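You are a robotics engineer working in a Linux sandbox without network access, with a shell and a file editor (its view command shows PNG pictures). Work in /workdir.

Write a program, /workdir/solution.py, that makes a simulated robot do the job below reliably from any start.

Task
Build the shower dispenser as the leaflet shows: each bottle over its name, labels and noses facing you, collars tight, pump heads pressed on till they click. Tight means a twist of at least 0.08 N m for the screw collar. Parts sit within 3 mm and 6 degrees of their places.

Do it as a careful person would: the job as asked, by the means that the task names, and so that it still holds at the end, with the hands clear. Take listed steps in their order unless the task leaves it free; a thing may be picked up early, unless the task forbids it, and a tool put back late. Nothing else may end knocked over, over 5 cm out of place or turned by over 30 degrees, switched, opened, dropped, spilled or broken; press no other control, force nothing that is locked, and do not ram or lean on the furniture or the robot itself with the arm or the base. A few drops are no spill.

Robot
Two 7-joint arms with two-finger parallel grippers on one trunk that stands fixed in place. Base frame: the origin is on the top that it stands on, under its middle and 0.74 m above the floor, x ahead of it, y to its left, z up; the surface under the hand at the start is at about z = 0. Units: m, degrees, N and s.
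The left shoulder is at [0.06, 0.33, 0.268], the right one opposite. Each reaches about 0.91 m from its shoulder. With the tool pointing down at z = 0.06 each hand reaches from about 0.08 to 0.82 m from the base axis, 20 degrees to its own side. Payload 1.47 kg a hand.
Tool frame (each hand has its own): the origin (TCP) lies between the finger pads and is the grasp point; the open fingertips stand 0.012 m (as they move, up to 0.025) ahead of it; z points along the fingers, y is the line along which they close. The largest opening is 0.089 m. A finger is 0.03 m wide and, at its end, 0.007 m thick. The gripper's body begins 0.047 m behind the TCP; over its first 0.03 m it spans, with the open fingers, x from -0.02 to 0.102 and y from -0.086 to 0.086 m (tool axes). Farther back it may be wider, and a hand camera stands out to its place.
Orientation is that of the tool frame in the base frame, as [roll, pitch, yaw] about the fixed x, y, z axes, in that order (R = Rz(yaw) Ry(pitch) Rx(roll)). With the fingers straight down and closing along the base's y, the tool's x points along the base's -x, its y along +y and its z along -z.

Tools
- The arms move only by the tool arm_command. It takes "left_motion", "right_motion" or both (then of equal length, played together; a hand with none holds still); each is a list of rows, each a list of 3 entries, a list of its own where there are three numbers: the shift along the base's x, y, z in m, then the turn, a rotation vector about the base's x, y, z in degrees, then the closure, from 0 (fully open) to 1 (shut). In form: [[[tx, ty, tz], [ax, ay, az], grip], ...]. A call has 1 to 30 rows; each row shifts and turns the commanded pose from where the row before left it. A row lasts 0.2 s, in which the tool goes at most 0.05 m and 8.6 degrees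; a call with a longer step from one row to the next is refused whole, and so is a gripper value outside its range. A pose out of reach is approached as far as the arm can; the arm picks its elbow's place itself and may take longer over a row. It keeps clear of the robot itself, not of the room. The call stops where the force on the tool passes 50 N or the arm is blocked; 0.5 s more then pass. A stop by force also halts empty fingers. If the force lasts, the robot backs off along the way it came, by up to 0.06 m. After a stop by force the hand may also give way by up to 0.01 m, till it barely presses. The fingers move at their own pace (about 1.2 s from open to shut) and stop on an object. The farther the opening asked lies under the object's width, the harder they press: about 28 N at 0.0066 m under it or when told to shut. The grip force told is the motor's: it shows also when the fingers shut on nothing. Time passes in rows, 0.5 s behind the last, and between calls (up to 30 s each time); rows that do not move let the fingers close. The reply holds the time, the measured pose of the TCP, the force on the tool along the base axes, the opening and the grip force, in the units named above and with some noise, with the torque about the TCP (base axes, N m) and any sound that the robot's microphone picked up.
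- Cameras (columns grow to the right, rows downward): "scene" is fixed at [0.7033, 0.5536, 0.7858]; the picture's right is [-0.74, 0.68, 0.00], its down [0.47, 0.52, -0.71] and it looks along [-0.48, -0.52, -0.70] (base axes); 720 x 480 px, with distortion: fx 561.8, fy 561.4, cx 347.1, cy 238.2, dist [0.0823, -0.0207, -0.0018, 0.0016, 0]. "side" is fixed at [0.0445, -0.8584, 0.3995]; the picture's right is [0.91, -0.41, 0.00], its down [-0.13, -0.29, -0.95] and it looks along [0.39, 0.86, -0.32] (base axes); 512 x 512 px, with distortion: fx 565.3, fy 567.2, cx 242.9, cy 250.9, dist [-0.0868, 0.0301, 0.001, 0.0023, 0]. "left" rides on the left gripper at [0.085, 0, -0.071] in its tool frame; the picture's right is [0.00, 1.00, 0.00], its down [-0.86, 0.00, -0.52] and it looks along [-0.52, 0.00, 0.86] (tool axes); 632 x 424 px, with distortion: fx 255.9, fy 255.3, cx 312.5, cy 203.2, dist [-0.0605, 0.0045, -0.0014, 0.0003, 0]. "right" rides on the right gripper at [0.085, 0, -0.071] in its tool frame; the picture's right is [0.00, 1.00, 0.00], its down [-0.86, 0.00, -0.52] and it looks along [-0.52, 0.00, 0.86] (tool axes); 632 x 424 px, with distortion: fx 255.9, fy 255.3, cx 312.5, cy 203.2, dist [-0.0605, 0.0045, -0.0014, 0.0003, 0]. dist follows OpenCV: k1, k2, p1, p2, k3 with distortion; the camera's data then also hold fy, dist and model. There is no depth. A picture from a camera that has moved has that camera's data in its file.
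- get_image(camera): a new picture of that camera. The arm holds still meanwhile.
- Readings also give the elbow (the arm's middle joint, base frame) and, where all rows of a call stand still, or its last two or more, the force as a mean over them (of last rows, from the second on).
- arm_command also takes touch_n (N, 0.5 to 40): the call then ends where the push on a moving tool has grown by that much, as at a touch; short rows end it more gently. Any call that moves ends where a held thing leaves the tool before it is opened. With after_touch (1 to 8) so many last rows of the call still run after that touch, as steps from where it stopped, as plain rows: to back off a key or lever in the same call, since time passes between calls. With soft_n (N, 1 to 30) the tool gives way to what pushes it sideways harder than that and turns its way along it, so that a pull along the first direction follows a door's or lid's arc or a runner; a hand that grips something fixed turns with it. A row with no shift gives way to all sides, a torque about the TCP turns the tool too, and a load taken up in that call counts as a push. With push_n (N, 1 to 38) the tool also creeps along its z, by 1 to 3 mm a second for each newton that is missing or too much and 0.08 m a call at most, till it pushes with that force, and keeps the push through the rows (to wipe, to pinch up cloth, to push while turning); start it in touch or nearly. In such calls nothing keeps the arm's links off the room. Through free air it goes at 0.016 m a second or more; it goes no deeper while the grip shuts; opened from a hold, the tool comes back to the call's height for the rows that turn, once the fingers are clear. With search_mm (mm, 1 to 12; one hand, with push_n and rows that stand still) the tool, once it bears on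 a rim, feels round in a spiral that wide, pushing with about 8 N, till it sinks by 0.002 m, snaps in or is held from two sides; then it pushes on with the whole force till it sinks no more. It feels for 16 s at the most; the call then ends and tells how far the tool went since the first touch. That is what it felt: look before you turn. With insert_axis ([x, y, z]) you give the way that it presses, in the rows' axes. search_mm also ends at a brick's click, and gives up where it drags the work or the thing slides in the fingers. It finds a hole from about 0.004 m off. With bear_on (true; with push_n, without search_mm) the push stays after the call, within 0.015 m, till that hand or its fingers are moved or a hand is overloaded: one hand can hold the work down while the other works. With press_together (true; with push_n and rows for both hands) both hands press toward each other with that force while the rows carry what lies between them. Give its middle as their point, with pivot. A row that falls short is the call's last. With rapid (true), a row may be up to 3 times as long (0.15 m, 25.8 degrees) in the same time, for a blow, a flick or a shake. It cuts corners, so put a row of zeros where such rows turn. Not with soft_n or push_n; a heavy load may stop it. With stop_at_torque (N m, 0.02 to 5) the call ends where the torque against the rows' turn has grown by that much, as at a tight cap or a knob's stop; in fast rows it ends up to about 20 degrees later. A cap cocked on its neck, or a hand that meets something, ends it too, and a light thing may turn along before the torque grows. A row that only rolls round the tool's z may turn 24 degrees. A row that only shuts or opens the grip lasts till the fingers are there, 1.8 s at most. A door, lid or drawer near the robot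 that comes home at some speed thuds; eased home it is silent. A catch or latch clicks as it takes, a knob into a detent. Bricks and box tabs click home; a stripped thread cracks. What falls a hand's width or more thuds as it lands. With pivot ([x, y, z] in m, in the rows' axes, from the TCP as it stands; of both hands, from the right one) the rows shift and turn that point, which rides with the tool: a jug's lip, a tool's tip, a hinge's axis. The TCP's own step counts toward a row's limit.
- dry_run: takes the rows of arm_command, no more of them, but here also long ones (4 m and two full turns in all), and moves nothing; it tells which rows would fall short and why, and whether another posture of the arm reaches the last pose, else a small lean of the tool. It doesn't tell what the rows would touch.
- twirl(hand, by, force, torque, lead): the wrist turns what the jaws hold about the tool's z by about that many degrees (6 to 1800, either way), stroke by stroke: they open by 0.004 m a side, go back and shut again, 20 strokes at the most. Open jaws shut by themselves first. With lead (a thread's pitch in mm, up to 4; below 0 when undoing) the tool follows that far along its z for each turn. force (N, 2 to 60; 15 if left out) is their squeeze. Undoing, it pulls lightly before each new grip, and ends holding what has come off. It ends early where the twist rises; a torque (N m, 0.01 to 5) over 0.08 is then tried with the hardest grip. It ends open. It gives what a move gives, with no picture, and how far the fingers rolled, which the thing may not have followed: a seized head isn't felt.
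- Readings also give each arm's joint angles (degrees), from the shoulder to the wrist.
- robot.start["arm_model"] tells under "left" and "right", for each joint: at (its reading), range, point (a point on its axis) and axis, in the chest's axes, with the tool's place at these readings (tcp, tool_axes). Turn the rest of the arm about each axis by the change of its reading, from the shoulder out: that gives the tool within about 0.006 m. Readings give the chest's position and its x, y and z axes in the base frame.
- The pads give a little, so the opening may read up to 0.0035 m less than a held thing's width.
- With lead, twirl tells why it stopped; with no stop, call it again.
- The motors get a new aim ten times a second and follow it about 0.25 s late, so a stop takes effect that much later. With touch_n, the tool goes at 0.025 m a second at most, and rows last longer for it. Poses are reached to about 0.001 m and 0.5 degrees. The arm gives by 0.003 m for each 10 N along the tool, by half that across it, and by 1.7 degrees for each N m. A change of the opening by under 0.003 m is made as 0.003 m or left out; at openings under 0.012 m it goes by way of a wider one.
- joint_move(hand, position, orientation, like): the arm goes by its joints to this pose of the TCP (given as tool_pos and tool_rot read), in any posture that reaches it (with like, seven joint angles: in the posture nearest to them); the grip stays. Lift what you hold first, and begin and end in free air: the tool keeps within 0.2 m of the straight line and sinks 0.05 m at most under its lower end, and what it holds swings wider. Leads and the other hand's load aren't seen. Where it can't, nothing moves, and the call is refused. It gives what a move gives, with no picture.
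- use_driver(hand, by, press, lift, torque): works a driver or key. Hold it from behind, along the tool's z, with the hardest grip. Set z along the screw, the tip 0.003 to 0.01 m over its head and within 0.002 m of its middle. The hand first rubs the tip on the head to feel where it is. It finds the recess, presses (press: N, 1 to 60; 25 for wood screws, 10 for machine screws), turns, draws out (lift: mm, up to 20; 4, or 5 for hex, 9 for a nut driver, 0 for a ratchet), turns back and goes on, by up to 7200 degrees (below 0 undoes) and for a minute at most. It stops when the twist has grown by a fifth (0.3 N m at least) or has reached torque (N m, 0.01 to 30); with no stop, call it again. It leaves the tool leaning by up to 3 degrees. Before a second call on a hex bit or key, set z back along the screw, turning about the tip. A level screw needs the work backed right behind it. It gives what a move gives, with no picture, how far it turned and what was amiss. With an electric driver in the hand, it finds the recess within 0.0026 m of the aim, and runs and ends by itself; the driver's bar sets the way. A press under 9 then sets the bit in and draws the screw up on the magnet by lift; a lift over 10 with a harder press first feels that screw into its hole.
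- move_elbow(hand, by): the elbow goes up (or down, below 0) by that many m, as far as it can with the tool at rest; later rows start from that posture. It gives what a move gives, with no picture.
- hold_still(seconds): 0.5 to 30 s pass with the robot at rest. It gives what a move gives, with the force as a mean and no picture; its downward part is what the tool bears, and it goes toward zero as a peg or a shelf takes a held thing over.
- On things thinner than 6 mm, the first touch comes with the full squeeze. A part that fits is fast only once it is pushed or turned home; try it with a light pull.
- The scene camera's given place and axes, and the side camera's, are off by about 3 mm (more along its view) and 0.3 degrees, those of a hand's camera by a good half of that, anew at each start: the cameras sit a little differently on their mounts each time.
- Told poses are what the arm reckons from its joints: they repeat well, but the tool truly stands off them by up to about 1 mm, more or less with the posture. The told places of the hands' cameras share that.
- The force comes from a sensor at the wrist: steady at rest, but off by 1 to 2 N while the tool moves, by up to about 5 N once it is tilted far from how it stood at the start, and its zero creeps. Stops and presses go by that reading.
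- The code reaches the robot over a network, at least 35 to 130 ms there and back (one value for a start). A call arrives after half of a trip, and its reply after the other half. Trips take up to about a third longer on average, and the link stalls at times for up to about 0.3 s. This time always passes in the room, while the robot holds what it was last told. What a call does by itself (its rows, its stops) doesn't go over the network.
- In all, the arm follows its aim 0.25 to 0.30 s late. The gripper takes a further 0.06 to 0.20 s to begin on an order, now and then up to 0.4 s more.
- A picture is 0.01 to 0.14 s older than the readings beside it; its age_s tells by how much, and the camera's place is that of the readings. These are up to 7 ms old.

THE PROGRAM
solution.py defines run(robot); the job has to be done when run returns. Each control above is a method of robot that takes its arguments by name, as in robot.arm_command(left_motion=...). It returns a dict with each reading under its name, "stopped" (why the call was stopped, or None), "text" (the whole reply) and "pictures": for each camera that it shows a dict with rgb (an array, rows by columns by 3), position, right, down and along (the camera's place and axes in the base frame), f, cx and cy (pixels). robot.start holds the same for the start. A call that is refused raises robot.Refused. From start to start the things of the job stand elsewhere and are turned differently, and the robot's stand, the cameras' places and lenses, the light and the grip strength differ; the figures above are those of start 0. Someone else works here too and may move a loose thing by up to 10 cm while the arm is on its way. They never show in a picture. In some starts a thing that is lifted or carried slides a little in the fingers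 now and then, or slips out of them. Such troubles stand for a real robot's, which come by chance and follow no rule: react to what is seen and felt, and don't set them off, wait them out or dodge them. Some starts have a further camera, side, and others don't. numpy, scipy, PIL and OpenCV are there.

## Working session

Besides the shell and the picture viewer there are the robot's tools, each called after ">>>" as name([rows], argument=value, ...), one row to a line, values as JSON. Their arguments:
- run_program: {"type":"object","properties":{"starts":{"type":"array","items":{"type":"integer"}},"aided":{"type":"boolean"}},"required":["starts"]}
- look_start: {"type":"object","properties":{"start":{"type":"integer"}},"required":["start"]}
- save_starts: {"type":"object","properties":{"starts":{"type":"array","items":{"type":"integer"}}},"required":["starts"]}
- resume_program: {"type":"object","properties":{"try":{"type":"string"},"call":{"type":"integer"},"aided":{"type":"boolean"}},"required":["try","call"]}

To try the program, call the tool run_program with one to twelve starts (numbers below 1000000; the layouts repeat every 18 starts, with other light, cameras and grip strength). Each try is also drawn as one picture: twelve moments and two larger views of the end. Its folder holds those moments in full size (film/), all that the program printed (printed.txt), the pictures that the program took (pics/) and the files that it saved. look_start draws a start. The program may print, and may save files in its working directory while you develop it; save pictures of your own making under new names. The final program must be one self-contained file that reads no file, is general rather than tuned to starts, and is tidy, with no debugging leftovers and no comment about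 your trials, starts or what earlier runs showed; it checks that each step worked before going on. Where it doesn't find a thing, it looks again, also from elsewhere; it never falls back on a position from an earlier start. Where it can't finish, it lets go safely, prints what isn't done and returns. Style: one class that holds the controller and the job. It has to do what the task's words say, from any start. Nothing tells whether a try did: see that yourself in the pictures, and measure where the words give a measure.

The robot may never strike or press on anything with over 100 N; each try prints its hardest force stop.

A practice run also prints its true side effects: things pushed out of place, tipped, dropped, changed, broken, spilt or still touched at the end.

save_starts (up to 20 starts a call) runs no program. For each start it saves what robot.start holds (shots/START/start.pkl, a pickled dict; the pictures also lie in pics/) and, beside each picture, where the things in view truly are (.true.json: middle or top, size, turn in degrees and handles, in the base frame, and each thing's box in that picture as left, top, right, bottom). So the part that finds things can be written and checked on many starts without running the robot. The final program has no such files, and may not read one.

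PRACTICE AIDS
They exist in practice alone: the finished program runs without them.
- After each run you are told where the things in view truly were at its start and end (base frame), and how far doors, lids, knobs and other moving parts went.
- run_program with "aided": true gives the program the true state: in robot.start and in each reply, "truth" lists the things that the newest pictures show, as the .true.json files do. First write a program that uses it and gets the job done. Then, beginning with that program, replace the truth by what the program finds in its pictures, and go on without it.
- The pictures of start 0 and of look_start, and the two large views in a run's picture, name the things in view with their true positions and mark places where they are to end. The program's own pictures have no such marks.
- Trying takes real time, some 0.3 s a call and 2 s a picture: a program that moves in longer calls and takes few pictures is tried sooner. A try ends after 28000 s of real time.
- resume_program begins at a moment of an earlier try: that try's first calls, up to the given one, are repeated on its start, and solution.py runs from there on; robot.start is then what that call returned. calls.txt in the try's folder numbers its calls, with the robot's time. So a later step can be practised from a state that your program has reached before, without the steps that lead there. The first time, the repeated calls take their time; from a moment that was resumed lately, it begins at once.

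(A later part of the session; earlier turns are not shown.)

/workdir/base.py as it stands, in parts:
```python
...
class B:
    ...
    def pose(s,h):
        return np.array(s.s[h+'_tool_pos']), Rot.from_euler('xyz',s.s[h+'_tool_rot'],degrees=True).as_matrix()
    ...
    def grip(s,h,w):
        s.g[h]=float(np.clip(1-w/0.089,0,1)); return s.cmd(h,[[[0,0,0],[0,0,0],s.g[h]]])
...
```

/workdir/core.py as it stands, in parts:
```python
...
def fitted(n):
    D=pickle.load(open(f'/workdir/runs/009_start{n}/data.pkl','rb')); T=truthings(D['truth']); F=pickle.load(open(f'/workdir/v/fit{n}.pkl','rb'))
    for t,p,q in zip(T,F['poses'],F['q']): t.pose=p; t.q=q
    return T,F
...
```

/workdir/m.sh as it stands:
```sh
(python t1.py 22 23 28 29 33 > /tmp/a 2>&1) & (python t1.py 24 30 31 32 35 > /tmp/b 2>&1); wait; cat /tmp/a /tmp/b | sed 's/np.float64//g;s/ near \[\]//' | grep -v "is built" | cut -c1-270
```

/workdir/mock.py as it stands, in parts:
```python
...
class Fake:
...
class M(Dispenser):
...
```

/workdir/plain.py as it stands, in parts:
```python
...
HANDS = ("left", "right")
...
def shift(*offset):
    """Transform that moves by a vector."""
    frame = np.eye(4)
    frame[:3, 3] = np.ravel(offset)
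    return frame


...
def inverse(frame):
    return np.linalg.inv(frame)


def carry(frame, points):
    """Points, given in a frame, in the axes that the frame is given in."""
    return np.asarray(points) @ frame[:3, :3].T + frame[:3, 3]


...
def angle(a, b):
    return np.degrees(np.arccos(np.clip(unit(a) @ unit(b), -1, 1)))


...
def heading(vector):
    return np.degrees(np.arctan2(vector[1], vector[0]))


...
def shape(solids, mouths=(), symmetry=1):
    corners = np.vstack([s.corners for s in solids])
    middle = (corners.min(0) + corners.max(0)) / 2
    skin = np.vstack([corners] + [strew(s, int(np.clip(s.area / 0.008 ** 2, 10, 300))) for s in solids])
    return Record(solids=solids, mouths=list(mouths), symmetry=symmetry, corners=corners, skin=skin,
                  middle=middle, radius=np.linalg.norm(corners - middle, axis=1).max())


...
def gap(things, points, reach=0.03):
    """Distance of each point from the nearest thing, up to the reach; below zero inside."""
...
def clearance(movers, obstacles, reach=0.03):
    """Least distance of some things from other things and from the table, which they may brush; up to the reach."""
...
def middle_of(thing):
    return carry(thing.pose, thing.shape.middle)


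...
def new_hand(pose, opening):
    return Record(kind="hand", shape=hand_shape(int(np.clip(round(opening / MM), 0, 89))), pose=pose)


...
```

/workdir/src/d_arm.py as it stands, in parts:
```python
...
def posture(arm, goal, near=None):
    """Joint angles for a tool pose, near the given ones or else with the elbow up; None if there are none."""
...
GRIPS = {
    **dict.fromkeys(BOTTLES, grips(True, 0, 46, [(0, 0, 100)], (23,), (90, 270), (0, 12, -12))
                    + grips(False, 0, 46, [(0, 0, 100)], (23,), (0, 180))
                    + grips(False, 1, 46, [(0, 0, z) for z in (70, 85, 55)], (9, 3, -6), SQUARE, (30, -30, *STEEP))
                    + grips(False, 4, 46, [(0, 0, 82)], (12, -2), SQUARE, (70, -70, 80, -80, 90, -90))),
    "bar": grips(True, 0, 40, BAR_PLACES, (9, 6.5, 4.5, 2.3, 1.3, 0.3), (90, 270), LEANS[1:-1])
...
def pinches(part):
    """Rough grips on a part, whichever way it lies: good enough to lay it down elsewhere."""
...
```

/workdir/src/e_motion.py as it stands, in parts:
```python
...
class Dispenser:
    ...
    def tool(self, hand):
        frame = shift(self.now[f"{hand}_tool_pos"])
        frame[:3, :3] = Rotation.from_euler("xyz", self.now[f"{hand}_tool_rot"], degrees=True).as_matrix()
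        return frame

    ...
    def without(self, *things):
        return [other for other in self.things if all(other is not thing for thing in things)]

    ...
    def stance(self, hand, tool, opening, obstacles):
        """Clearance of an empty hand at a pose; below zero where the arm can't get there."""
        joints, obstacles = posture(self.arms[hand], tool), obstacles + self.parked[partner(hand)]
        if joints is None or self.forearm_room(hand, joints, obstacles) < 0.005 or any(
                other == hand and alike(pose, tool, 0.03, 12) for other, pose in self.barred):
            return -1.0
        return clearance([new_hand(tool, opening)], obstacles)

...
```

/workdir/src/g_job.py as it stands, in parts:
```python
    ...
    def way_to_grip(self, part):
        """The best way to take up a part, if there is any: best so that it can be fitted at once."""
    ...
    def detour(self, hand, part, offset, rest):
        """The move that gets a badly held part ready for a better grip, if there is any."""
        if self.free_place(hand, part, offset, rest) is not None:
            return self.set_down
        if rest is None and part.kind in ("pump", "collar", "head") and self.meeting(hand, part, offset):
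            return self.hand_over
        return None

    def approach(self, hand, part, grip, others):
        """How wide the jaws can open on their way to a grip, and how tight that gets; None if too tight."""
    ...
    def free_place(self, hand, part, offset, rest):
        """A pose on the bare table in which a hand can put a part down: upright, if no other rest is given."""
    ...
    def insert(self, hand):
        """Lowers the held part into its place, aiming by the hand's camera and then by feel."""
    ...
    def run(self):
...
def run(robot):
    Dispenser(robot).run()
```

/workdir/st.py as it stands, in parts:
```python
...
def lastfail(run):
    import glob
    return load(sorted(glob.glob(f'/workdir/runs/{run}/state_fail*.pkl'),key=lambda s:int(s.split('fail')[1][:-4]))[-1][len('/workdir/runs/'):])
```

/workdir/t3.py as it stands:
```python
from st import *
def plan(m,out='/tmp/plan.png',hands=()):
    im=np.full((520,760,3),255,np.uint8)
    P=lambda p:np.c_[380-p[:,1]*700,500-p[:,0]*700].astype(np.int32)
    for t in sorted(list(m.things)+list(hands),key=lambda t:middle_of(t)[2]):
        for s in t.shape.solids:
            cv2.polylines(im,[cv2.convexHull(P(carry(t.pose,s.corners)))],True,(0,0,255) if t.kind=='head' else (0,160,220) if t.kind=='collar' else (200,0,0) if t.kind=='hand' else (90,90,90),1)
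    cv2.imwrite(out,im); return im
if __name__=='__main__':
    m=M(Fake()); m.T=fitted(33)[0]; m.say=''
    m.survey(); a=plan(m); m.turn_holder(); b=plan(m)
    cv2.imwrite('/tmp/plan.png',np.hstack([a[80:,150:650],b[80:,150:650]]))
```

```bash
cd /workdir && cat dev.py st.py && timeout 560 sh m.sh | grep -v '^  '
```

```text
# ---- development logging (not part of the final program)
import pickle, time, traceback, copy, os
np.set_printoptions(linewidth=200, precision=1, suppress=True)
KIND={'slate holder':'holder','square green bottle':'green','square cream bottle':'cream','square brown bottle':'brown','locking bar':'bar','dip-tube pump':'pump','screw collar':'collar','pump head':'head','dispenser leaflet':'leaflet','pump board':'pump board','bottle board':'bottle board'}
class Spy:
    def __init__(s, robot):
        s.r=robot; s.start=robot.start; s.Refused=robot.Refused; s.truth=[]; s.n=0; s.t=0; s.f=open('log.txt','w'); s.depth=0; s.shot=None
    def log(s,*a):
        print(f'{s.n:4d} {s.t:5.0f} '+' '*s.depth+' '.join(str(x) for x in a),file=s.f,flush=True)
    def __getattr__(s,name):
        def go(**k):
            s.n+=1
            try: r=getattr(s.r,name)(**k)
            except s.Refused as e:
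                s.log('REFUSED',name,str(e)[:200]); raise
            if name=='get_image':
                T=r.get('truth') or []; s.truth=T['things'] if isinstance(T,dict) else T; s.shot=r['pictures'][k['camera']]['rgb']
            elif name!='dry_run':
                s.t=r['time']; h=k.get('hand') or ('left' if 'left_motion' in k else 'right')
                extra=[l for l in r['text'].split('\n') if l and not l.startswith(('left_','right_','left j','right j','chest','time','stopped','truth'))]
                opt={a:b for a,b in k.items() if a not in('left_motion','right_motion','hand','position','orientation','like','insert_axis')}
                s.log('.',name[:5],h[0],opt or '','p',np.array(r[h+'_tool_pos'])*1e3,'F',np.array(r[h+'_force']),'o %.1f'%(r[h+'_opening']*1e3),(r['stopped'] or '')[:90],' | '.join(extra)[:300])
            return r
        return go
def show(t,spy=None):
    s=f'{t.kind} {middle_of(t)*1e3} y{heading(t.pose[:3,0]):.1f} t{angle(t.pose[:3,2],Z):.1f} q{t.quality:.2f}'
    c=[o for o in (spy.truth if spy else []) if KIND.get(o['name'])==t.kind and 'centre' in o]
    if c:
        o=min(c,key=lambda o:np.linalg.norm(middle_of(t)-o['centre']))
        s+=f" ERR {(middle_of(t)-o['centre'])*1e3} dy{wrap(heading(t.pose[:3,0])-o.get('yaw',0)) if t.shape.symmetry else 0:.1f} truetilt {o.get('tilt')}"
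    return s
def brief(a,spy=None):
    if isinstance(a,Record) and hasattr(a,'quality'): return show(a,spy)
    if isinstance(a,Record) and hasattr(a,'grip'): return f"way({getattr(a,'hand','')} fin={a.final} open={a.opening:.3f} cost={getattr(a,'cost',0):.1f} dir={a.grip.frame[:3,2]*10})"
    if isinstance(a,(str,int,bool)): return str(a)
    if isinstance(a,float): return f'{a:.3f}'
    return ''
class Dev(Dispenser):
    def picture(s,hand):
        v=Dispenser.picture(s,hand); v.n=s.robot.n; v.truth=s.robot.truth; os.makedirs('views',exist_ok=True)
        d={k:x for k,x in vars(v).items() if k not in('maps','image','arms')}
        d.update(jpg=cv2.imencode('.png',s.robot.shot)[1],tool=s.tool(hand),open=s.opening(hand),tint=np.median(s.tints[hand] or [TABLE_TINT],axis=0),
                 arms=[(a.kind,a.pose,s.opening(hand if i==0 else partner(hand))) for i,a in enumerate(v.arms)],state=state(s))
        pickle.dump(d,open(f'views/{v.n}.pkl','wb')); s.robot.log('. picture',hand[0]); return v
def state(s):
    ix=lambda t:next((i for i,o in enumerate(s.things) if o is t),None)
    return dict(things=[{k:copy.copy(x) for k,x in vars(t).items() if k!='shape'} for t in s.things],holder=ix(s.holder),trims=dict(s.trims),tints=copy.deepcopy(s.tints),closure=dict(s.closure),
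                loads={h:{**vars(l),'thing':ix(l.thing)} for h,l in s.loads.items()},surveys=s.surveys,sides=s.sides,calibrated=s.calibrated,now={k:x for k,x in s.now.items() if k not in('pictures','text','truth')})
def traced(name):
    f=getattr(Dispenser,name)
    def g(s,*a,**k):
        spy=s.robot; LASTQ[0]=0; t0=time.process_time(); quiet=name in('measure','check_load','adopt','settle','read_label','way_to_grip','holder_grip','bear_down')
        if not quiet: spy.log('>',name,*[x for x in map(brief,a) if x]); pickle.dump(state(s),open(f'state_{name}.pkl','wb'))
        before=[(x.pose.copy()) for x in a if isinstance(x,Record) and hasattr(x,'quality')]
        if name=='check_load': before=[s.loads[a[0]].offset.copy()]
        spy.depth+=1
        try: r=f(s,*a,**k)
        except RuntimeError as e:
            if not hasattr(e,'told'): e.told=1; spy.log('!!',name,e); pickle.dump(state(s),open(f'state_fail{spy.n}.pkl','wb'))
            raise
        finally: spy.depth-=1
        cpu=f'cpu{time.process_time()-t0:.0f}'
        if name=='check_load': l=s.loads[a[0]]; d=change(before[0],l.offset); spy.log('<',name,f'q{r:.2f} d',d[0]*1e3,d[1],show(l.thing,spy))
        elif name=='measure': d=change(before[0],a[0].pose); spy.log('<',name,'d',d[0]*1e3,d[1],f'q{LASTQ[0]:.2f}',show(a[0],spy))
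        elif name in('calibrate','find_things'): spy.log('<',name,cpu,*[f'{h} {change(np.eye(4),t)[0]*1e3} {change(np.eye(4),t)[1]*10}' for h,t in s.trims.items()])
        elif name in('study','adopt','read_label','tighten'): spy.log('<',name,cpu,show(a[0],spy),r if r is not None else '')
        elif name in('way_to_grip','bear_down'): spy.log('<',name,cpu,brief(r))
        elif name=='holder_grip': spy.log('<',name,cpu,r[0],r[2],'of',len(a[0]),'end',a[0][-1][:2,3]*1e3)
        return r
    setattr(Dev,name,g)
for name in 'survey find_things adopt calibrate study read_label measure check_load way_to_grip take set_down hand_over holder_grip slide_holder insert bear_down push_on tighten twirl press aim_nose make_room do_step'.split():
    if hasattr(Dispenser,name): traced(name)
LASTQ=[0]; _fit=fit
def fit(*a,**k):
    r=_fit(*a,**k); LASTQ[0]=max(LASTQ[0],r[0]); return r
def run(robot):
    spy=Spy(robot); t0=time.time()
    try: Dev(spy).run()
    except Exception:
        spy.log('CRASH',traceback.format_exc()); print(traceback.format_exc()[-500:])
    spy.log('END real %.0f cpu %.0f'%(time.time()-t0,time.process_time()))
from mock import *
import warnings; warnings.simplefilter('ignore')
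def restore(m,st):
    m.things=things_of(st); m.holder=m.things[st['holder']] if st['holder'] is not None else None; m.trims=st['trims']; m.tints=st['tints']; m.closure=st['closure']; m.surveys=st['surveys']; m.calibrated=st['calibrated']
    m.loads={h:Record(**{**l,'thing':m.things[l['thing']]}) for h,l in st['loads'].items()}; m.now=st['now']; m.sides=st.get('sides') or [-.55,.55]; return m
def load(path):
    m=restore(M(Fake()),pickle.load(open('/workdir/runs/'+path,'rb'))); m.robot.now=m.now; m.say=''; return m
def why(m,p,n=4):
    o=m.without(p); print('part',p.kind,middle_of(p)*1e3,'z',p.pose[:3,2]*10,'x',p.pose[:3,0]*10)
    for h in m.hands_for(middle_of(p)):
        rows=[]
        for g in GRIPS[p.kind]:
            tool=p.pose@g.frame
            if angle(tool[:3,2],-Z)>=62: continue
            j=posture(m.arms[h],tool)
            if j is None: continue
            H=new_hand(tool,g.width+.006); sk=carry(tool,H.shape.skin)
            c=min([(sk[:,2].min(),'table')]+[(min(gap([t],sk).min(),gap([H],carry(t.pose,t.shape.skin)).min()),t.kind) for t in o])
            w=m.approach(h,p,g,o); nxt=''
            if w: nxt=str(bool(m.detour(h,p,inverse(g.frame),None)))
            rows.append((float(round(c[0]*1e3,1)),c[1],f'f{int(g.final)} t{angle(tool[:3,2],-Z):.0f} rel{angle(g.frame[:3,2],-Z):.0f} b{m.stance(h,tool@shift(0,0,-.07),g.width+.02,m.things)*1e3:.0f} {nxt}'))
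        print(' ',h,len(rows),sorted(rows,reverse=True)[:n])
def why2(m,part):
    import collections
    others=m.without(part); print('part',part.kind,middle_of(part)*1e3,'z',part.pose[:3,2]*10,'x',part.pose[:3,0]*10)
    for hand in HANDS:
        C=collections.Counter()
        for grip in GRIPS[part.kind]+pinches(part):
            tool=part.pose@grip.frame; tag='P' if grip.rest is not None else 'F' if grip.final else 'N'
            if angle(tool[:3,2],-Z)>=62: continue
            shut=new_hand(tool,grip.width+.002); skin=carry(tool,shut.shape.skin)
            if skin[:,2].min()<.002: r='table'
            elif min(gap([part],skin).min(),gap([shut],carry(part.pose,part.shape.skin)).min())<0: r='self'
            elif posture(m.arms[hand],tool) is None: r='ik'
            elif m.stance(hand,tool,grip.width,others)==-1: r='forearm'
            elif m.stance(hand,tool,grip.width,others)<.002: r='closed'
            elif m.stance(hand,tool@shift(0,0,-.07),grip.width+.02,m.things)<.004: r='back'
            elif m.stance(hand,moved(tool@shift(0,0,-.07),.14*Z),grip.width+.02,m.things)<.018: r='above'
            elif not m.approach(hand,part,grip,others): r='open'
            elif C[tag+'nodetour']>5: r='nodetour'
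            elif not m.detour(hand,part,inverse(grip.frame),grip.rest): r='nodetour'
            else: r='OK'
            C[tag+r]+=1
        print(' ',hand,dict(sorted(C.items())))
def lastfail(run):
    import glob
    return load(sorted(glob.glob(f'/workdir/runs/{run}/state_fail*.pkl'),key=lambda s:int(s.split('fail')[1][:-4]))[-1][len('/workdir/runs/'):])
22  Hr3/3 grL0 brL0 crL7*s crL0 baL2 puR1 puR0 puR0 coR5[6s] coR3 coR1 heR1 heR1 heR7*[4s] bad 24 sim 1435 cpu 74
23  ? ? Hr18/18 ? ? grL0 crL0 brL0 baL3 puR1 puR0 puR0 coR3[3s] coR2 coR4 heR1 heR1 heR16*P heR6* bad 0 sim 1514 cpu 132
28  Hr7/7 crL0 grNONE[3s] brL11*s brL0 grL9*s grL0 baL1 puR0 puR0 puR1 coR2 coR2 coR7*[4s]s coR0 heR2 heR1 heR1 bad 0 sim 1545 cpu 74
29  Hl5/5 brL2 crL1 grL10*s grL0 baL3 puR0 puR0 puR0 coR3[3s] coR3 coR4 heR1 heR2 heR2 bad 0 sim 1417 cpu 62
33  ? heR16*[7s]P Hl6/6 brL0 grL0 crL0 baL3 puR1 puR1 puR0 coR3 coR2 coR3 heR1 heR2 heR0 bad 0 sim 1398 cpu 74
24  ? Hr14/14 ? grL0 crL0 brL9*s brL0 baL1 puR1 puR0 puR0 coR2 coR2 coR4 heR1 heR1 heR17*P heR6* bad 0 sim 1541 cpu 72
30  Hr25/25 brL0 grL0 crL0 baL1 puR1 puR1 puR1 coR1 coR2 coR3 heR3 heR3 heR5* bad 0 sim 1405 cpu 87
31  Hl16/16 grL0 crL0 brL0 baL1 puR1 puR0 puR0 coR3 coR2 coR1 heR2 heR1 heR6* bad 0 sim 1393 cpu 58
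32  ? Hr19/19 ? crL0 grL6*s grL0 brL8*s brR0 baL1 puR0 puR0 puR0 coR4[4s] coR2 coR3 heR1 heR1 heR1 bad 0 sim 1527 cpu 100
35  Hr8/8 crL0 brL0 grL0 baL1 puR1 puR0 puR1 coR2 coR2 coR2 heR1 heR1 heR5* bad 0 sim 1397 cpu 70
```

```bash
cd /workdir && head -12 /tmp/a | cut -c1-220; cat mock.py | head -80
```

```text
The dispenser is built.
22  Hr3/3 grL0 brL0 crL7*s crL0 baL2 puR1 puR0 puR0 coR5[6s] coR3 coR1 heR1 heR1 heR7*[4s] bad 24 sim 1435 cpu 74
The dispenser is built.
23  ? ? Hr18/18 ? ? grL0 crL0 brL0 baL3 puR1 puR0 puR0 coR3[3s] coR2 coR4 heR1 heR1 heR16*P heR6* bad 0 sim 1514 cpu 132
  part green [475.  165.2  23.1] z [ 8.9  4.6 -0. ] near []
   left 66 ik 0 [(np.float64(-3.9), 'brown', 'fin0 t10 f30 back25 '), (np.float64(-3.9), 'brown', 'fin0 t10 f30 back24 '), (np.float64(-3.9), 'brown', 'fin0 t0 f30 back30 ')]
   right 66 ik 58 [(np.float64(-3.9), 'brown', 'fin0 t10 f30 back25 '), (np.float64(-3.9), 'brown', 'fin0 t10 f30 back24 '), (np.float64(-3.9), 'brown', 'fin0 t0 f30 back30 ')]
The dispenser is built.
28  Hr7/7 crL0 grNONE[3s] brL11*s brL0 grL9*s grL0 baL1 puR0 puR0 puR1 coR2 coR2 coR7*[4s]s coR0 heR2 heR1 heR1 bad 0 sim 1545 cpu 74
The dispenser is built.
29  Hl5/5 brL2 crL1 grL10*s grL0 baL3 puR0 puR0 puR0 coR3[3s] coR3 coR4 heR1 heR2 heR2 bad 0 sim 1417 cpu 62
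The dispenser is built.
import sys,time
from core import *
class Fake:
    class Refused(Exception): pass
    def __init__(s):
        s.start=pickle.load(open('/workdir/shots/0/start.pkl','rb')); s.now=dict(s.start); s.arms={h:arm_model(s.start,h) for h in HANDS}; s.t=0
    def put(s,h,T,j):
        s.now=dict(s.now); s.now[h+'_tool_pos']=T[:3,3].copy(); s.now[h+'_tool_rot']=Rotation.from_matrix(T[:3,:3]).as_euler('xyz',degrees=True); s.now[h+'_joint angles']=j; s.now['stopped']=None; s.now['text']='heard: click'
    def tool(s,h):
        T=shift(s.now[h+'_tool_pos']); T[:3,:3]=Rotation.from_euler('xyz',s.now[h+'_tool_rot'],degrees=True).as_matrix(); return T
    def arm_command(s,**k):
        h='left' if 'left_motion' in k else 'right'; T=s.tool(h); j=np.array(s.now[h+'_joint angles'],float)
        for o,sp,g in k[h+'_motion']:
            T=moved(T,o,sp); j2=posture(s.arms[h],T,j); s.t+=.2
            if j2 is None: s.bad=getattr(s,'bad',0)+1
            else: j=j2
        s.put(h,T,j); s.now[h+'_opening']=max(.089*(1-g),s.width); s.t+=.7; return s.now
    def joint_move(s,hand,position,orientation,like):
        T=shift(position); T[:3,:3]=Rotation.from_euler('xyz',orientation,degrees=True).as_matrix(); s.t+=1+abs(np.array(like)-s.now[hand+'_joint angles']).max()/55; s.put(hand,T,np.array(like)); return s.now
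    def twirl(s,**k): s.now['stopped']='twist'; s.t+=60; return s.now
    width=0
class M(Dispenser):
    def picture(s,h): s.robot.t+=2; return Record(hand=h,camera=s.tool(h)@shift(CAMERA_PLACE),arms=[])
    def measure(s,t,*a,**k):
        if t.kind=='collar' and t.slot is not None: t.pose[2,3]=COLLAR_TIGHT
        return True
    def check_load(s,*a,**k): pass
    def survey(s):
        if s.surveys: raise SystemError('resurvey')
        for h in HANDS: s.rise(h)
        for k in (0,1):
          for hand, side in zip(HANDS, (1, -1)): assert len(s.look_from(hand, [shift(x, side * y, .36) @ down(side * yaw) for x, y, yaw in SURVEYS[k]]))==5
        s.sides=[-.55,.55]; s.park('right'); s.things+=s.T; s.holder=[t for t in s.T if t.kind=='holder'][0]; s.surveys=1
        for h in HANDS: s.circle(s.holder,[h])
    def study(s,p): s.circle(p); s.say+=" ?"*(p.kind in ("collar","head") and not any(t.done for t in s.things)); p.sure=p.kind not in BOTTLES or p.pose[2,2]>.9
    def close_on(s,h,p,w): s.robot.width=w.grip.width; Dispenser.close_on(s,h,p,w); s.robot.width=0; s.robot.width=min(w.grip.width,.013)
    def let_go(s,h):
        Dispenser.let_go(s,h)
    def slide_holder(s,path):
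        s.robot.width=.083; h,f,c=s.holder_grip(path); s.say+=f' H{h[0]}{c}/{len(path)}'; Dispenser.slide_holder(s,path); s.robot.width=0
    def way_to_grip(s,p):
        t0=time.time(); w=Dispenser.way_to_grip(s,p); s.say+=(f" {p.kind[:2]}{w.hand[0].upper()}{w.cost:.0f}"+('' if w.final else '*') if w else f' {p.kind[:2]}NONE')+(f'[{time.time()-t0:.0f}s]' if time.time()-t0>3 else ''); return w
    def set_down(s,h):
        p=s.loads[h].thing; r=s.loads[h].grip.rest; Dispenser.set_down(s,h); p.pose[2,3]=0 if r is None else r[2,3]; s.say+='s' if r is None else 'P'
if __name__=='__main__':
  for n in map(int,sys.argv[1:]):
    m=M(Fake()); m.T=fitted(n)[0]; m.say=''; t0=time.time()
    try: m.run()
    except SystemError: pass
    print(n,m.say,f'bad {getattr(m.robot,"bad",0)} sim {m.robot.t:.0f} cpu {time.time()-t0:.0f}',flush=True)
```

```bash
cd /workdir && cat > /tmp/q1.py <<'EOF'
import sys; sys.path.insert(0,'/workdir')
from st import *
import time
m=lastfail('018_start86')
for t in m.things:
    if t.kind=='collar' and t.slot is None:
        t.failures=0; t0=time.time(); w=m.way_to_grip(t); print('86',middle_of(t)*1e3, w and (w.hand,w.final,w.cost,w.opening), time.time()-t0)
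for r in ('018_start78','018_start76'):
    m=lastfail(r)
    for h,l in m.loads.items():
        t0=time.time(); p=m.free_place(h,l.thing,l.offset,l.grip.rest); print(r,l.thing.kind,None if p is None else p[:3,3]*1e3,time.time()-t0)
EOF
timeout 500 python /tmp/q1.py
```

```text
86 [ 437.9 -190.    18.7] None 21.033865213394165
018_start78 brown [340.  424.7   0. ] 0.697840690612793
018_start76 collar [ 240.  -569.2    2.5] 0.011417150497436523
```

```bash
cd /workdir && cat t1.py; cat > /tmp/q2.py <<'EOF'
import sys; sys.path.insert(0,'/workdir')
from st import *
import traceback
old=Fake.arm_command
def ac(s,**k):
    b=getattr(s,'bad',0); r=old(s,**k)
    if getattr(s,'bad',0)>b:
        h='left' if 'left_motion' in k else 'right'
        print('BAD',s.bad-b,h,[f.name for f in traceback.extract_stack()][-9:-3],s.tool(h)[:3,3],s.tool(h)[:3,2],s.now[h+'_joint angles'])
    return r
Fake.arm_command=ac
m=M(Fake()); m.T=fitted(22)[0]; m.say=''
m.run(); print(m.say)
EOF
timeout 500 python /tmp/q2.py
```

```text
from mock import *
import core; core.in_sight=lambda *a:1
import collections,warnings; warnings.simplefilter('ignore')
def why(m,p):
    print('  part',p.kind,middle_of(p)*1e3,'z',p.pose[:3,2]*10,'near',[(t.kind,round(clearance([Record(shape=p.shape,pose=moved(p.pose,.0*Z))],[t],.05)*1e3)) for t in m.without(p) if 0 ] )
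    o=m.without(p)
    for h in m.hands_for(middle_of(p)):
        rows=[]
        for g in GRIPS[p.kind]:
            tool=p.pose@g.frame
            if angle(tool[:3,2],-Z)>=62: continue
            j=posture(m.arms[h],tool)
            if j is None: rows.append((-9,'ik')); continue
            H=new_hand(tool,g.width+.006); sk=carry(tool,H.shape.skin)
            c=min([(sk[:,2].min(),'table')]+[(min(gap([t],sk).min(),gap([H],carry(t.pose,t.shape.skin)).min()),t.kind) for t in o])
            f=m.forearm_room(h,j,o)
            w=m.approach(h,p,g,o); nxt=''
            if w: nxt='seat' if g.final and m.seating(h,p,inverse(g.frame)) is not None else 'noseat'
            rows.append((round(c[0]*1e3,1),c[1],f'fin{int(g.final)} t{angle(tool[:3,2],-Z):.0f} f{f*1e3:.0f} back{m.stance(h,tool@shift(0,0,-.07),g.width+.02,m.things)*1e3:.0f} {nxt}'))
        print('  ',h,len(rows),'ik',sum(r[1]=='ik' for r in rows),sorted([r for r in rows if r[1]!='ik'],reverse=True)[:3])
class W(M):
    def way_to_grip(s,p):
        w=M.way_to_grip(s,p)
        if not w: why(s,p)
        return w
    def travel(s,h,goal):
        try: return M.travel(s,h,goal)
        except RuntimeError:
            j=posture(s.arms[h],goal); ob=s.obstacles(h); print('  travel',h,s.tool(h)[:3,3]*1e3,s.joints(h),goal[:3,3]*1e3,j,[x[0] for x in s.shafts(h,s.tool(h),s.joints(h),ob)],j is not None and [x[0] for x in s.shafts(h,goal,j,ob)]); raise
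for n in map(int,sys.argv[1:]):
    m=W(Fake()); m.T=fitted(n)[0]; m.say=''; t0=time.time()
    try: m.run()
    except SystemError: pass
    print(n,m.say,f'bad {getattr(m.robot,"bad",0)} sim {m.robot.t:.0f} cpu {time.time()-t0:.0f}',flush=True)Traceback (most recent call last):
  File "/tmp/q2.py", line 13, in <module>
    m.run(); print(m.say)
    ~~~~~^^
  File "<string>", line 1881, in run
  File "<string>", line 1859, in do_step
  File "<string>", line 1564, in fetch
  File "<string>", line 1555, in pick_up
  File "<string>", line 1427, in take
  File "<string>", line 295, in in_sight
  File "<string>", line 249, in project
AttributeError: 'types.SimpleNamespace' object has no attribute 'inward'
```

```bash
cd /workdir && cat src/d_arm.py
```

```text
def partner(hand):
    return HANDS[1 - HANDS.index(hand)]


def arm_model(start, hand):
    model = start["arm_model"][hand]
    chest, tool = shift(start["chest position"]), shift(model["tcp"])
    chest[:3, :3], tool[:3, :3] = np.transpose(start["chest axes"]), np.transpose(model["tool_axes"])
    return Record(at=np.array(model["at"]), limits=np.array(model["range"]), points=carry(chest, model["point"]),
                  axes=unit(model["axis"] @ chest[:3, :3].T), tool=chest @ tool)


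def forward(arm, joints):
    """The tool's pose and each joint's point and axis at some joint angles."""
    frame, points, axes = np.eye(4), [], []
    for point, axis, by in zip(arm.points, arm.axes, joints - arm.at):
        points.append(carry(frame, point))
        axes.append(frame[:3, :3] @ axis)
        step = turn(axis, by)
        step[:3, 3] = point - step[:3, :3] @ point
        frame = frame @ step
    return frame @ arm.tool, np.array(points), np.array(axes)


def forearm(points, axes):
    return new_thing("limb", along(points[5], axes[4] * (axes[4] @ (points[3] - points[5]))))


def posture(arm, goal, near=None):
    """Joint angles for a tool pose, near the given ones or else with the elbow up; None if there are none."""
    if near is None:
        joints = np.array([heading(goal[:3, 3] - arm.points[0]) * arm.axes[0, 2], -10, 0, 125, 0, 60, 0.0])
        frame, _, axes = forward(arm, joints)
        joints[6] = heading([frame[:3, 0] @ goal[:3, 0], np.cross(frame[:3, 0], goal[:3, 0]) @ axes[6]])
    else:
        joints = near.copy()
    ease = np.array([1, 1, 0.15, 1, 1, 1, 1])
    for _ in range(50):
        frame, points, axes = forward(arm, joints)
        offset, spin = change(frame, goal)
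        error = np.r_[offset, 0.3 * np.radians(spin)]
        if np.linalg.norm(error) < 5e-4:
            joints = wrap(joints) if near is None else joints
            spare = np.minimum(joints - arm.limits[:, 0], arm.limits[:, 1] - joints)
            return joints if (spare > (8, 5, 5, 4, 8, 5, 8)).all() and joints[3] > 25 else None
        slopes = np.vstack([np.cross(axes, frame[:3, 3] - points).T, 0.3 * axes.T]) * ease
        step = np.degrees(ease * (slopes.T @ np.linalg.solve(slopes @ slopes.T + 2e-4 * np.eye(6), error)))
        joints = joints + step * min(1, 30 / np.abs(step).max())
    return None


def ways_up(tool):
    """Directions in which a tool may rise: straight up, back along its fingers, or out from the robot."""
    return Z, Z - 1.4 * tool[:3, 2] * (1, 1, 0), Z + 0.7 * X


def grips(final, cost, width, contacts, bites, closings, tilts=(0,), asides=(0,)):
    """Ways to grip a part across its axis, from millimetres and degrees; the first of each kind are the best.

    The bite is how far the fingertips reach past the place of contact. A final grip is one that the part
    can be fitted with.
    """
    ways = []
    for place, bite, closing, tilt, aside in itertools.product(contacts, bites, closings, tilts, asides):
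        contact = shift(np.array(place) * MM) @ down(closing - 90, tilt)
        ways.append(Record(final=final, rest=None, width=width * MM, contact=contact,
                           frame=contact @ shift(aside * MM, 0, bite * MM - fingertip(width * MM)),
                           cost=cost + (place != contacts[0]) + (bites[0] - bite) / 6 + abs(aside) / 20))
    return ways


ROUND, SQUARE, LEANS = range(0, 360, 15), range(0, 360, 90), range(-30, 31, 10)
STEEP, FROM_BELOW = (-55, -42, 42, 55), (*range(70, 140, 15), 160, 180, -160, *range(-70, -140, -15))
BAR_PLACES = [(x, 0, 4) for x in (0, -66, 66)]
GRIPS = {
    **dict.fromkeys(BOTTLES, grips(True, 0, 46, [(0, 0, 100)], (23,), (90, 270), (0, 12, -12))
                    + grips(False, 0, 46, [(0, 0, 100)], (23,), (0, 180))
                    + grips(False, 1, 46, [(0, 0, z) for z in (70, 85, 55)], (9, 3, -6), SQUARE, (30, -30, *STEEP))
                    + grips(False, 4, 46, [(0, 0, 82)], (12, -2), SQUARE, (70, -70, 80, -80, 90, -90))),
    "bar": grips(True, 0, 40, BAR_PLACES, (9, 6.5, 4.5, 2.3, 1.3, 0.3), (90, 270), LEANS[1:-1])
    + grips(True, 1, 40, BAR_PLACES, (0,), (90, 270), (30, -30, 38, -38)),
    "pump": grips(True, 0, 14, [(0, 0, 9)], (4.5,), ROUND) + grips(False, 0, 15, [(0, 0, -16)], (4, 1), ROUND, FROM_BELOW, (0, 4, -4)),
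    "collar": grips(True, 0, 32, [(0, 0, 15)], (12, 9, 6, 3), ROUND, LEANS) + grips(False, 0, 32, [(0, 0, 18)], (5, 2), ROUND, STEEP)
    + grips(False, 0, 32, [(0, 0, 5)], (5, 2), ROUND, FROM_BELOW, (0, 9, -9)),
    "head": grips(True, 0, 24, [(0, 0, 17)], (13, 9, 6, 3.5), (0, 180), LEANS)
    + grips(True, 0.5, 24, [(0, 0, 17)], (8, 3.5), (20, -20, 160, 200), LEANS)
    + grips(False, 0, 24, [(0, 0, 17)], (4, 1), (0, 20, 40, -20, -40, 180, 160, 140, 200, 220), (*LEANS, *STEEP), (0, 8, -8))
    + grips(False, 0, 16, [(0, 0, 5)], (4.5, 2), ROUND, FROM_BELOW, (0, 6, -6, 10, -10)),
}
ACROSS = (90, -90, 75, -75, 105, -105, 60, -60, 120, -120)
LYING_BOTTLE = (grips(False, 6, 46, [(0, 0, z) for z in (55, 35, 75, 18, 90)], (9, -4, -12), SQUARE, ACROSS)
                + grips(False, 12, 21.6, [(0, 0, 122)], (8, 3), range(0, 360, 30), ACROSS[:4]))


def pinches(part):
    """Rough grips on a part, whichever way it lies: good enough to lay it down elsewhere."""
    rest = moved(part.pose, -part.pose[:3, 3])
    rest[2, 3] = -carry(rest, part.shape.corners)[:, 2].min()
    if part.kind not in ("collar", "head"):
        return [Record(**{**vars(grip), "rest": rest}) for grip in LYING_BOTTLE if part.kind in BOTTLES]
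    ways = []
    level = shift(part.shape.middle * Z) @ inverse(moved(rest, -rest[:3, 3])) @ turn(Z, heading(rest[:3, 2]))
    leans = [*itertools.product((0, 15, -15, 28, -28, 40, -40), (0, 15, -15, 28, -28)), (52, 0), (-52, 0), (-63, 0)]
    for closing, lean in itertools.product(range(10, 360, 20), leans):
        yaw, pitch, roll = (closing, *lean) + bool(part.failures) * CHANCE.uniform(-1, 1, 3) * (10, 6, 4)
        axes = level @ down(yaw, pitch) @ turn(X, roll) @ shift(np.clip(-pitch / 4, -10, 10) * MM, 0, 0)
        local = carry(inverse(axes), part.shape.skin)
        span = local[abs(local[:, 0]) < 0.017, 1]
        width, contact = np.ptp(span), axes @ shift(0, (span.min() + span.max()) / 2, 0)
        ways += [Record(final=False, rest=rest, width=width, contact=contact, cost=width / 0.003 - bite / 0.003,
                        frame=contact @ shift(0, 0, bite - fingertip(width)))
                 for bite, widest in ((0.005, 0.036), (0.002, 0.036), (-0.002, 0.0238)) if width < widest]
    return ways


def lift_of(part):
    """How far a part has to be lifted straight up to come free."""
    return 0.135 if part.kind == "pump" else 0.012


def floor_room(things, points):
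    """How far points lie from the footprints of some things."""
    cell, corner = 0.004, np.array([-0.1, -0.6])
    taken = np.zeros((225, 300), np.uint8)
    taken[0, 0] = 1
    for thing in things:
        for piece in thing.shape.solids:
            footprint = ((carry(thing.pose, piece.corners)[:, :2] - corner) / cell).round().astype(np.int32)
            cv2.fillConvexPoly(taken, cv2.convexHull(footprint[:, ::-1].copy()), 1)
    room = cell * (ndimage.distance_transform_edt(1 - taken) - ndimage.distance_transform_edt(taken))
    return ndimage.map_coordinates(room, np.moveaxis((points - corner) / cell, -1, 0), order=1, cval=-1)


def slide_path(holder, obstacles):
    """Poses by which the holder slides, with the most room, till it stands well with its names to the robot."""
    steps, yaws = np.arange(-12, 13) * 0.015, FACING + np.arange(0, 360, 10)
    places = holder.pose[:2, 3] + np.stack(np.meshgrid(steps, steps, indexing="ij"), -1)
    spots = np.stack(np.meshgrid(np.linspace(-0.125, 0.125, 15), np.linspace(-0.045, 0.045, 5), 0), -1).reshape(-1, 3)
    covered = np.array([places[:, :, None] + carry(turn(Z, yaw), spots)[:, :2] for yaw in yaws])
    least = floor_room(obstacles, covered).min(-1)
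    beyond = np.maximum(abs(places - (0.36, 0)) - (0.05, 0.08), 0).sum(-1)
    price = 1 + (np.maximum(0.025 - least, 0) / 0.006) ** 2 + 100 * np.maximum(beyond - 0.08, 0)
    price[:, (0, -1)] = price[:, :, (0, -1)] = np.inf
    ending = np.full(price.shape, np.inf)
    ending[0] = 300 * beyond + 150 * np.maximum(0.05 - least[0], 0)
    for kinds, wanted in ((("collar", "head"), 0.11), (BOTTLES + ("leaflet",), 0.07)):
        room = floor_room([thing for thing in obstacles if thing.kind in kinds], covered[0]).min(-1)
        ending[0] += (np.maximum(wanted - room, 0) / 0.012) ** 2
    moves = [sign * axis for axis in np.eye(3, dtype=int) for sign in (1, -1)]
    total = ending
    for _ in range(80):
        total = np.minimum.reduce([total] + [np.roll(total + price, -move, (0, 1, 2)) for move in moves])
    path = [np.array([round((heading(holder.pose[:3, 0]) - FACING) / 10) % 36, 12, 12])]
    while total[tuple(path[-1])] < ending[tuple(path[-1])]:
        path.append(min(((path[-1] + move) % price.shape for move in moves),
                        key=lambda node: total[tuple(node)] + price[tuple(node)]))
    return [shift(*places[i, j], 0) @ turn(Z, yaws[k]) for k, i, j in path]
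```

```bash
cd /workdir && sed -i 's/^import traceback/import traceback, core; core.in_sight=lambda *a:1/' /tmp/q2.py && timeout 500 python /tmp/q2.py
```

```text
BAD 1 right ['pick_up', 'take', 'close_on', 'close_on', 'glide', 'follow'] [ 0.3 -0.3  0.1] [ 0.2 -0.3 -0.9] [ 18.7 -42.9   0.9 176.6 -28.5  43.7  99.3]
BAD 21 right ['take', 'close_on', 'close_on', 'lower', 'glide', 'follow'] [ 0.3 -0.3  0. ] [ 0.2 -0.3 -0.9] [  4.2 -20.    1.2 175.6 -53.4  21.8 114.6]
BAD 1 right ['take', 'close_on', 'close_on', 'lower', 'glide', 'follow'] [ 0.2 -0.2  0. ] [-0.3 -0.1 -1. ] [ 33.2 -26.9  -0.1 176.8   3.7  47.2   4.8]
BAD 1 right ['pick_up', 'take', 'close_on', 'close_on', 'jaws', 'stay'] [ 0.2 -0.2  0. ] [-0.3 -0.1 -1. ] [ 33.2 -26.9  -0.1 176.8   3.7  47.2   4.8]
The dispenser is built.
 Hr3/3 grL0 brL0 crL7*s crL0 baL2 puR1 puR0 puR0 coR5[6s] coR3[3s] coR1 heR1 heR1 heR7*[4s]
```

```bash
cd /workdir && cat > /tmp/q3.py <<'EOF'
import sys; sys.path.insert(0,'/workdir')
from st import *
from t3 import plan
import collections
m=lastfail('018_start86')
for t in m.things: print(t.kind,t.slot,middle_of(t)*1e3,heading(t.pose[:3,0]).round(), angle(t.pose[:3,2],Z).round())
part=[t for t in m.things if t.kind=='collar' and t.slot is None][0]; part.failures=0
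others=m.without(part)
for hand in HANDS:
    C=collections.Counter(); rows=[]
    for grip in GRIPS[part.kind]+pinches(part):
        tool=part.pose@grip.frame; tag='P' if grip.rest is not None else 'F' if grip.final else 'N'
        if angle(tool[:3,2],-Z)>=70: continue
        shut=new_hand(tool,grip.width+.002); skin=carry(tool,shut.shape.skin)
        if skin[:,2].min()<.0005: r='table'
        elif min(gap([part],skin).min(),gap([shut],carry(part.pose,part.shape.skin)).min())<0: r='self'
        elif clearance([shut],others)<.002: r='hits'
        elif posture(m.arms[hand],tool) is None: r='ik'
        elif m.stance(hand,tool,grip.width,others)==-1: r='forearm'
        elif m.stance(hand,tool,grip.width,others)<.002: r='closed'
        elif m.stance(hand,tool@shift(0,0,-.07),grip.width+.02,m.things)<.004: r='back'
        elif not m.approach(hand,part,grip,others): r='open'
        elif not m.detour(hand,part,inverse(grip.frame),grip.rest): r='nodetour'
        else: r='OK'
        C[tag+r]+=1
    print(' ',hand,dict(sorted(C.items())))
plan(m)
EOF
timeout 500 python /tmp/q3.py
```

```text
column None [ 60.  329.7 175. ] 0.0 0.0
column None [  59.8 -330.3  175. ] 0.0 0.0
mast None [ 40.  -0. 400.] 0.0 0.0
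leaflet None [606.1  33.8 132.8] -90.0 0.0
holder None [346.4  60.2  67.6] -89.0 0.0
pump board None [ 370.6 -229.7   65.1] -90.0 0.0
bottle board None [358.5 329.9   7.8] -90.0 0.0
pump 2 [346.8  -5.8 106.4] -14.0 0.0
pump 1 [346.1  59.2 106.4] 1.0 0.0
pump 0 [345.2 125.  106.4] -29.0 0.0
green 0 [345.2 125.4  81.6] -89.0 0.0
brown 2 [346.8  -5.8  81.5] -89.0 0.0
cream 1 [346.1  59.   81.6] -89.0 0.0
collar 1 [346.3  59.5 142.6] -74.0 0.0
collar 0 [345.3 125.3 140.9] -179.0 0.0
head None [ 303.5 -321.6   19. ] 98.0 1.0
head None [ 303.6 -174.9   18.4] -90.0 3.0
head None [ 291.9 -229.    18.7] 19.0 0.0
bar 1 [346.4  60.2 125.1] -89.0 0.0
collar None [ 437.9 -190.    18.7] -63.0 0.0
  left {'Fhits': 672, 'Nback': 2, 'Nhits': 139, 'Nik': 2, 'Nopen': 1, 'Ntable': 192, 'Pback': 2, 'Pclosed': 3, 'Phits': 773, 'Pik': 1, 'Popen': 1, 'Ptable': 36}
  right {'Fhits': 672, 'Nback': 2, 'Nhits': 139, 'Nik': 1, 'Nopen': 2, 'Ntable': 192, 'Pback': 3, 'Phits': 773, 'Pik': 3, 'Popen': 1, 'Ptable': 36}
```

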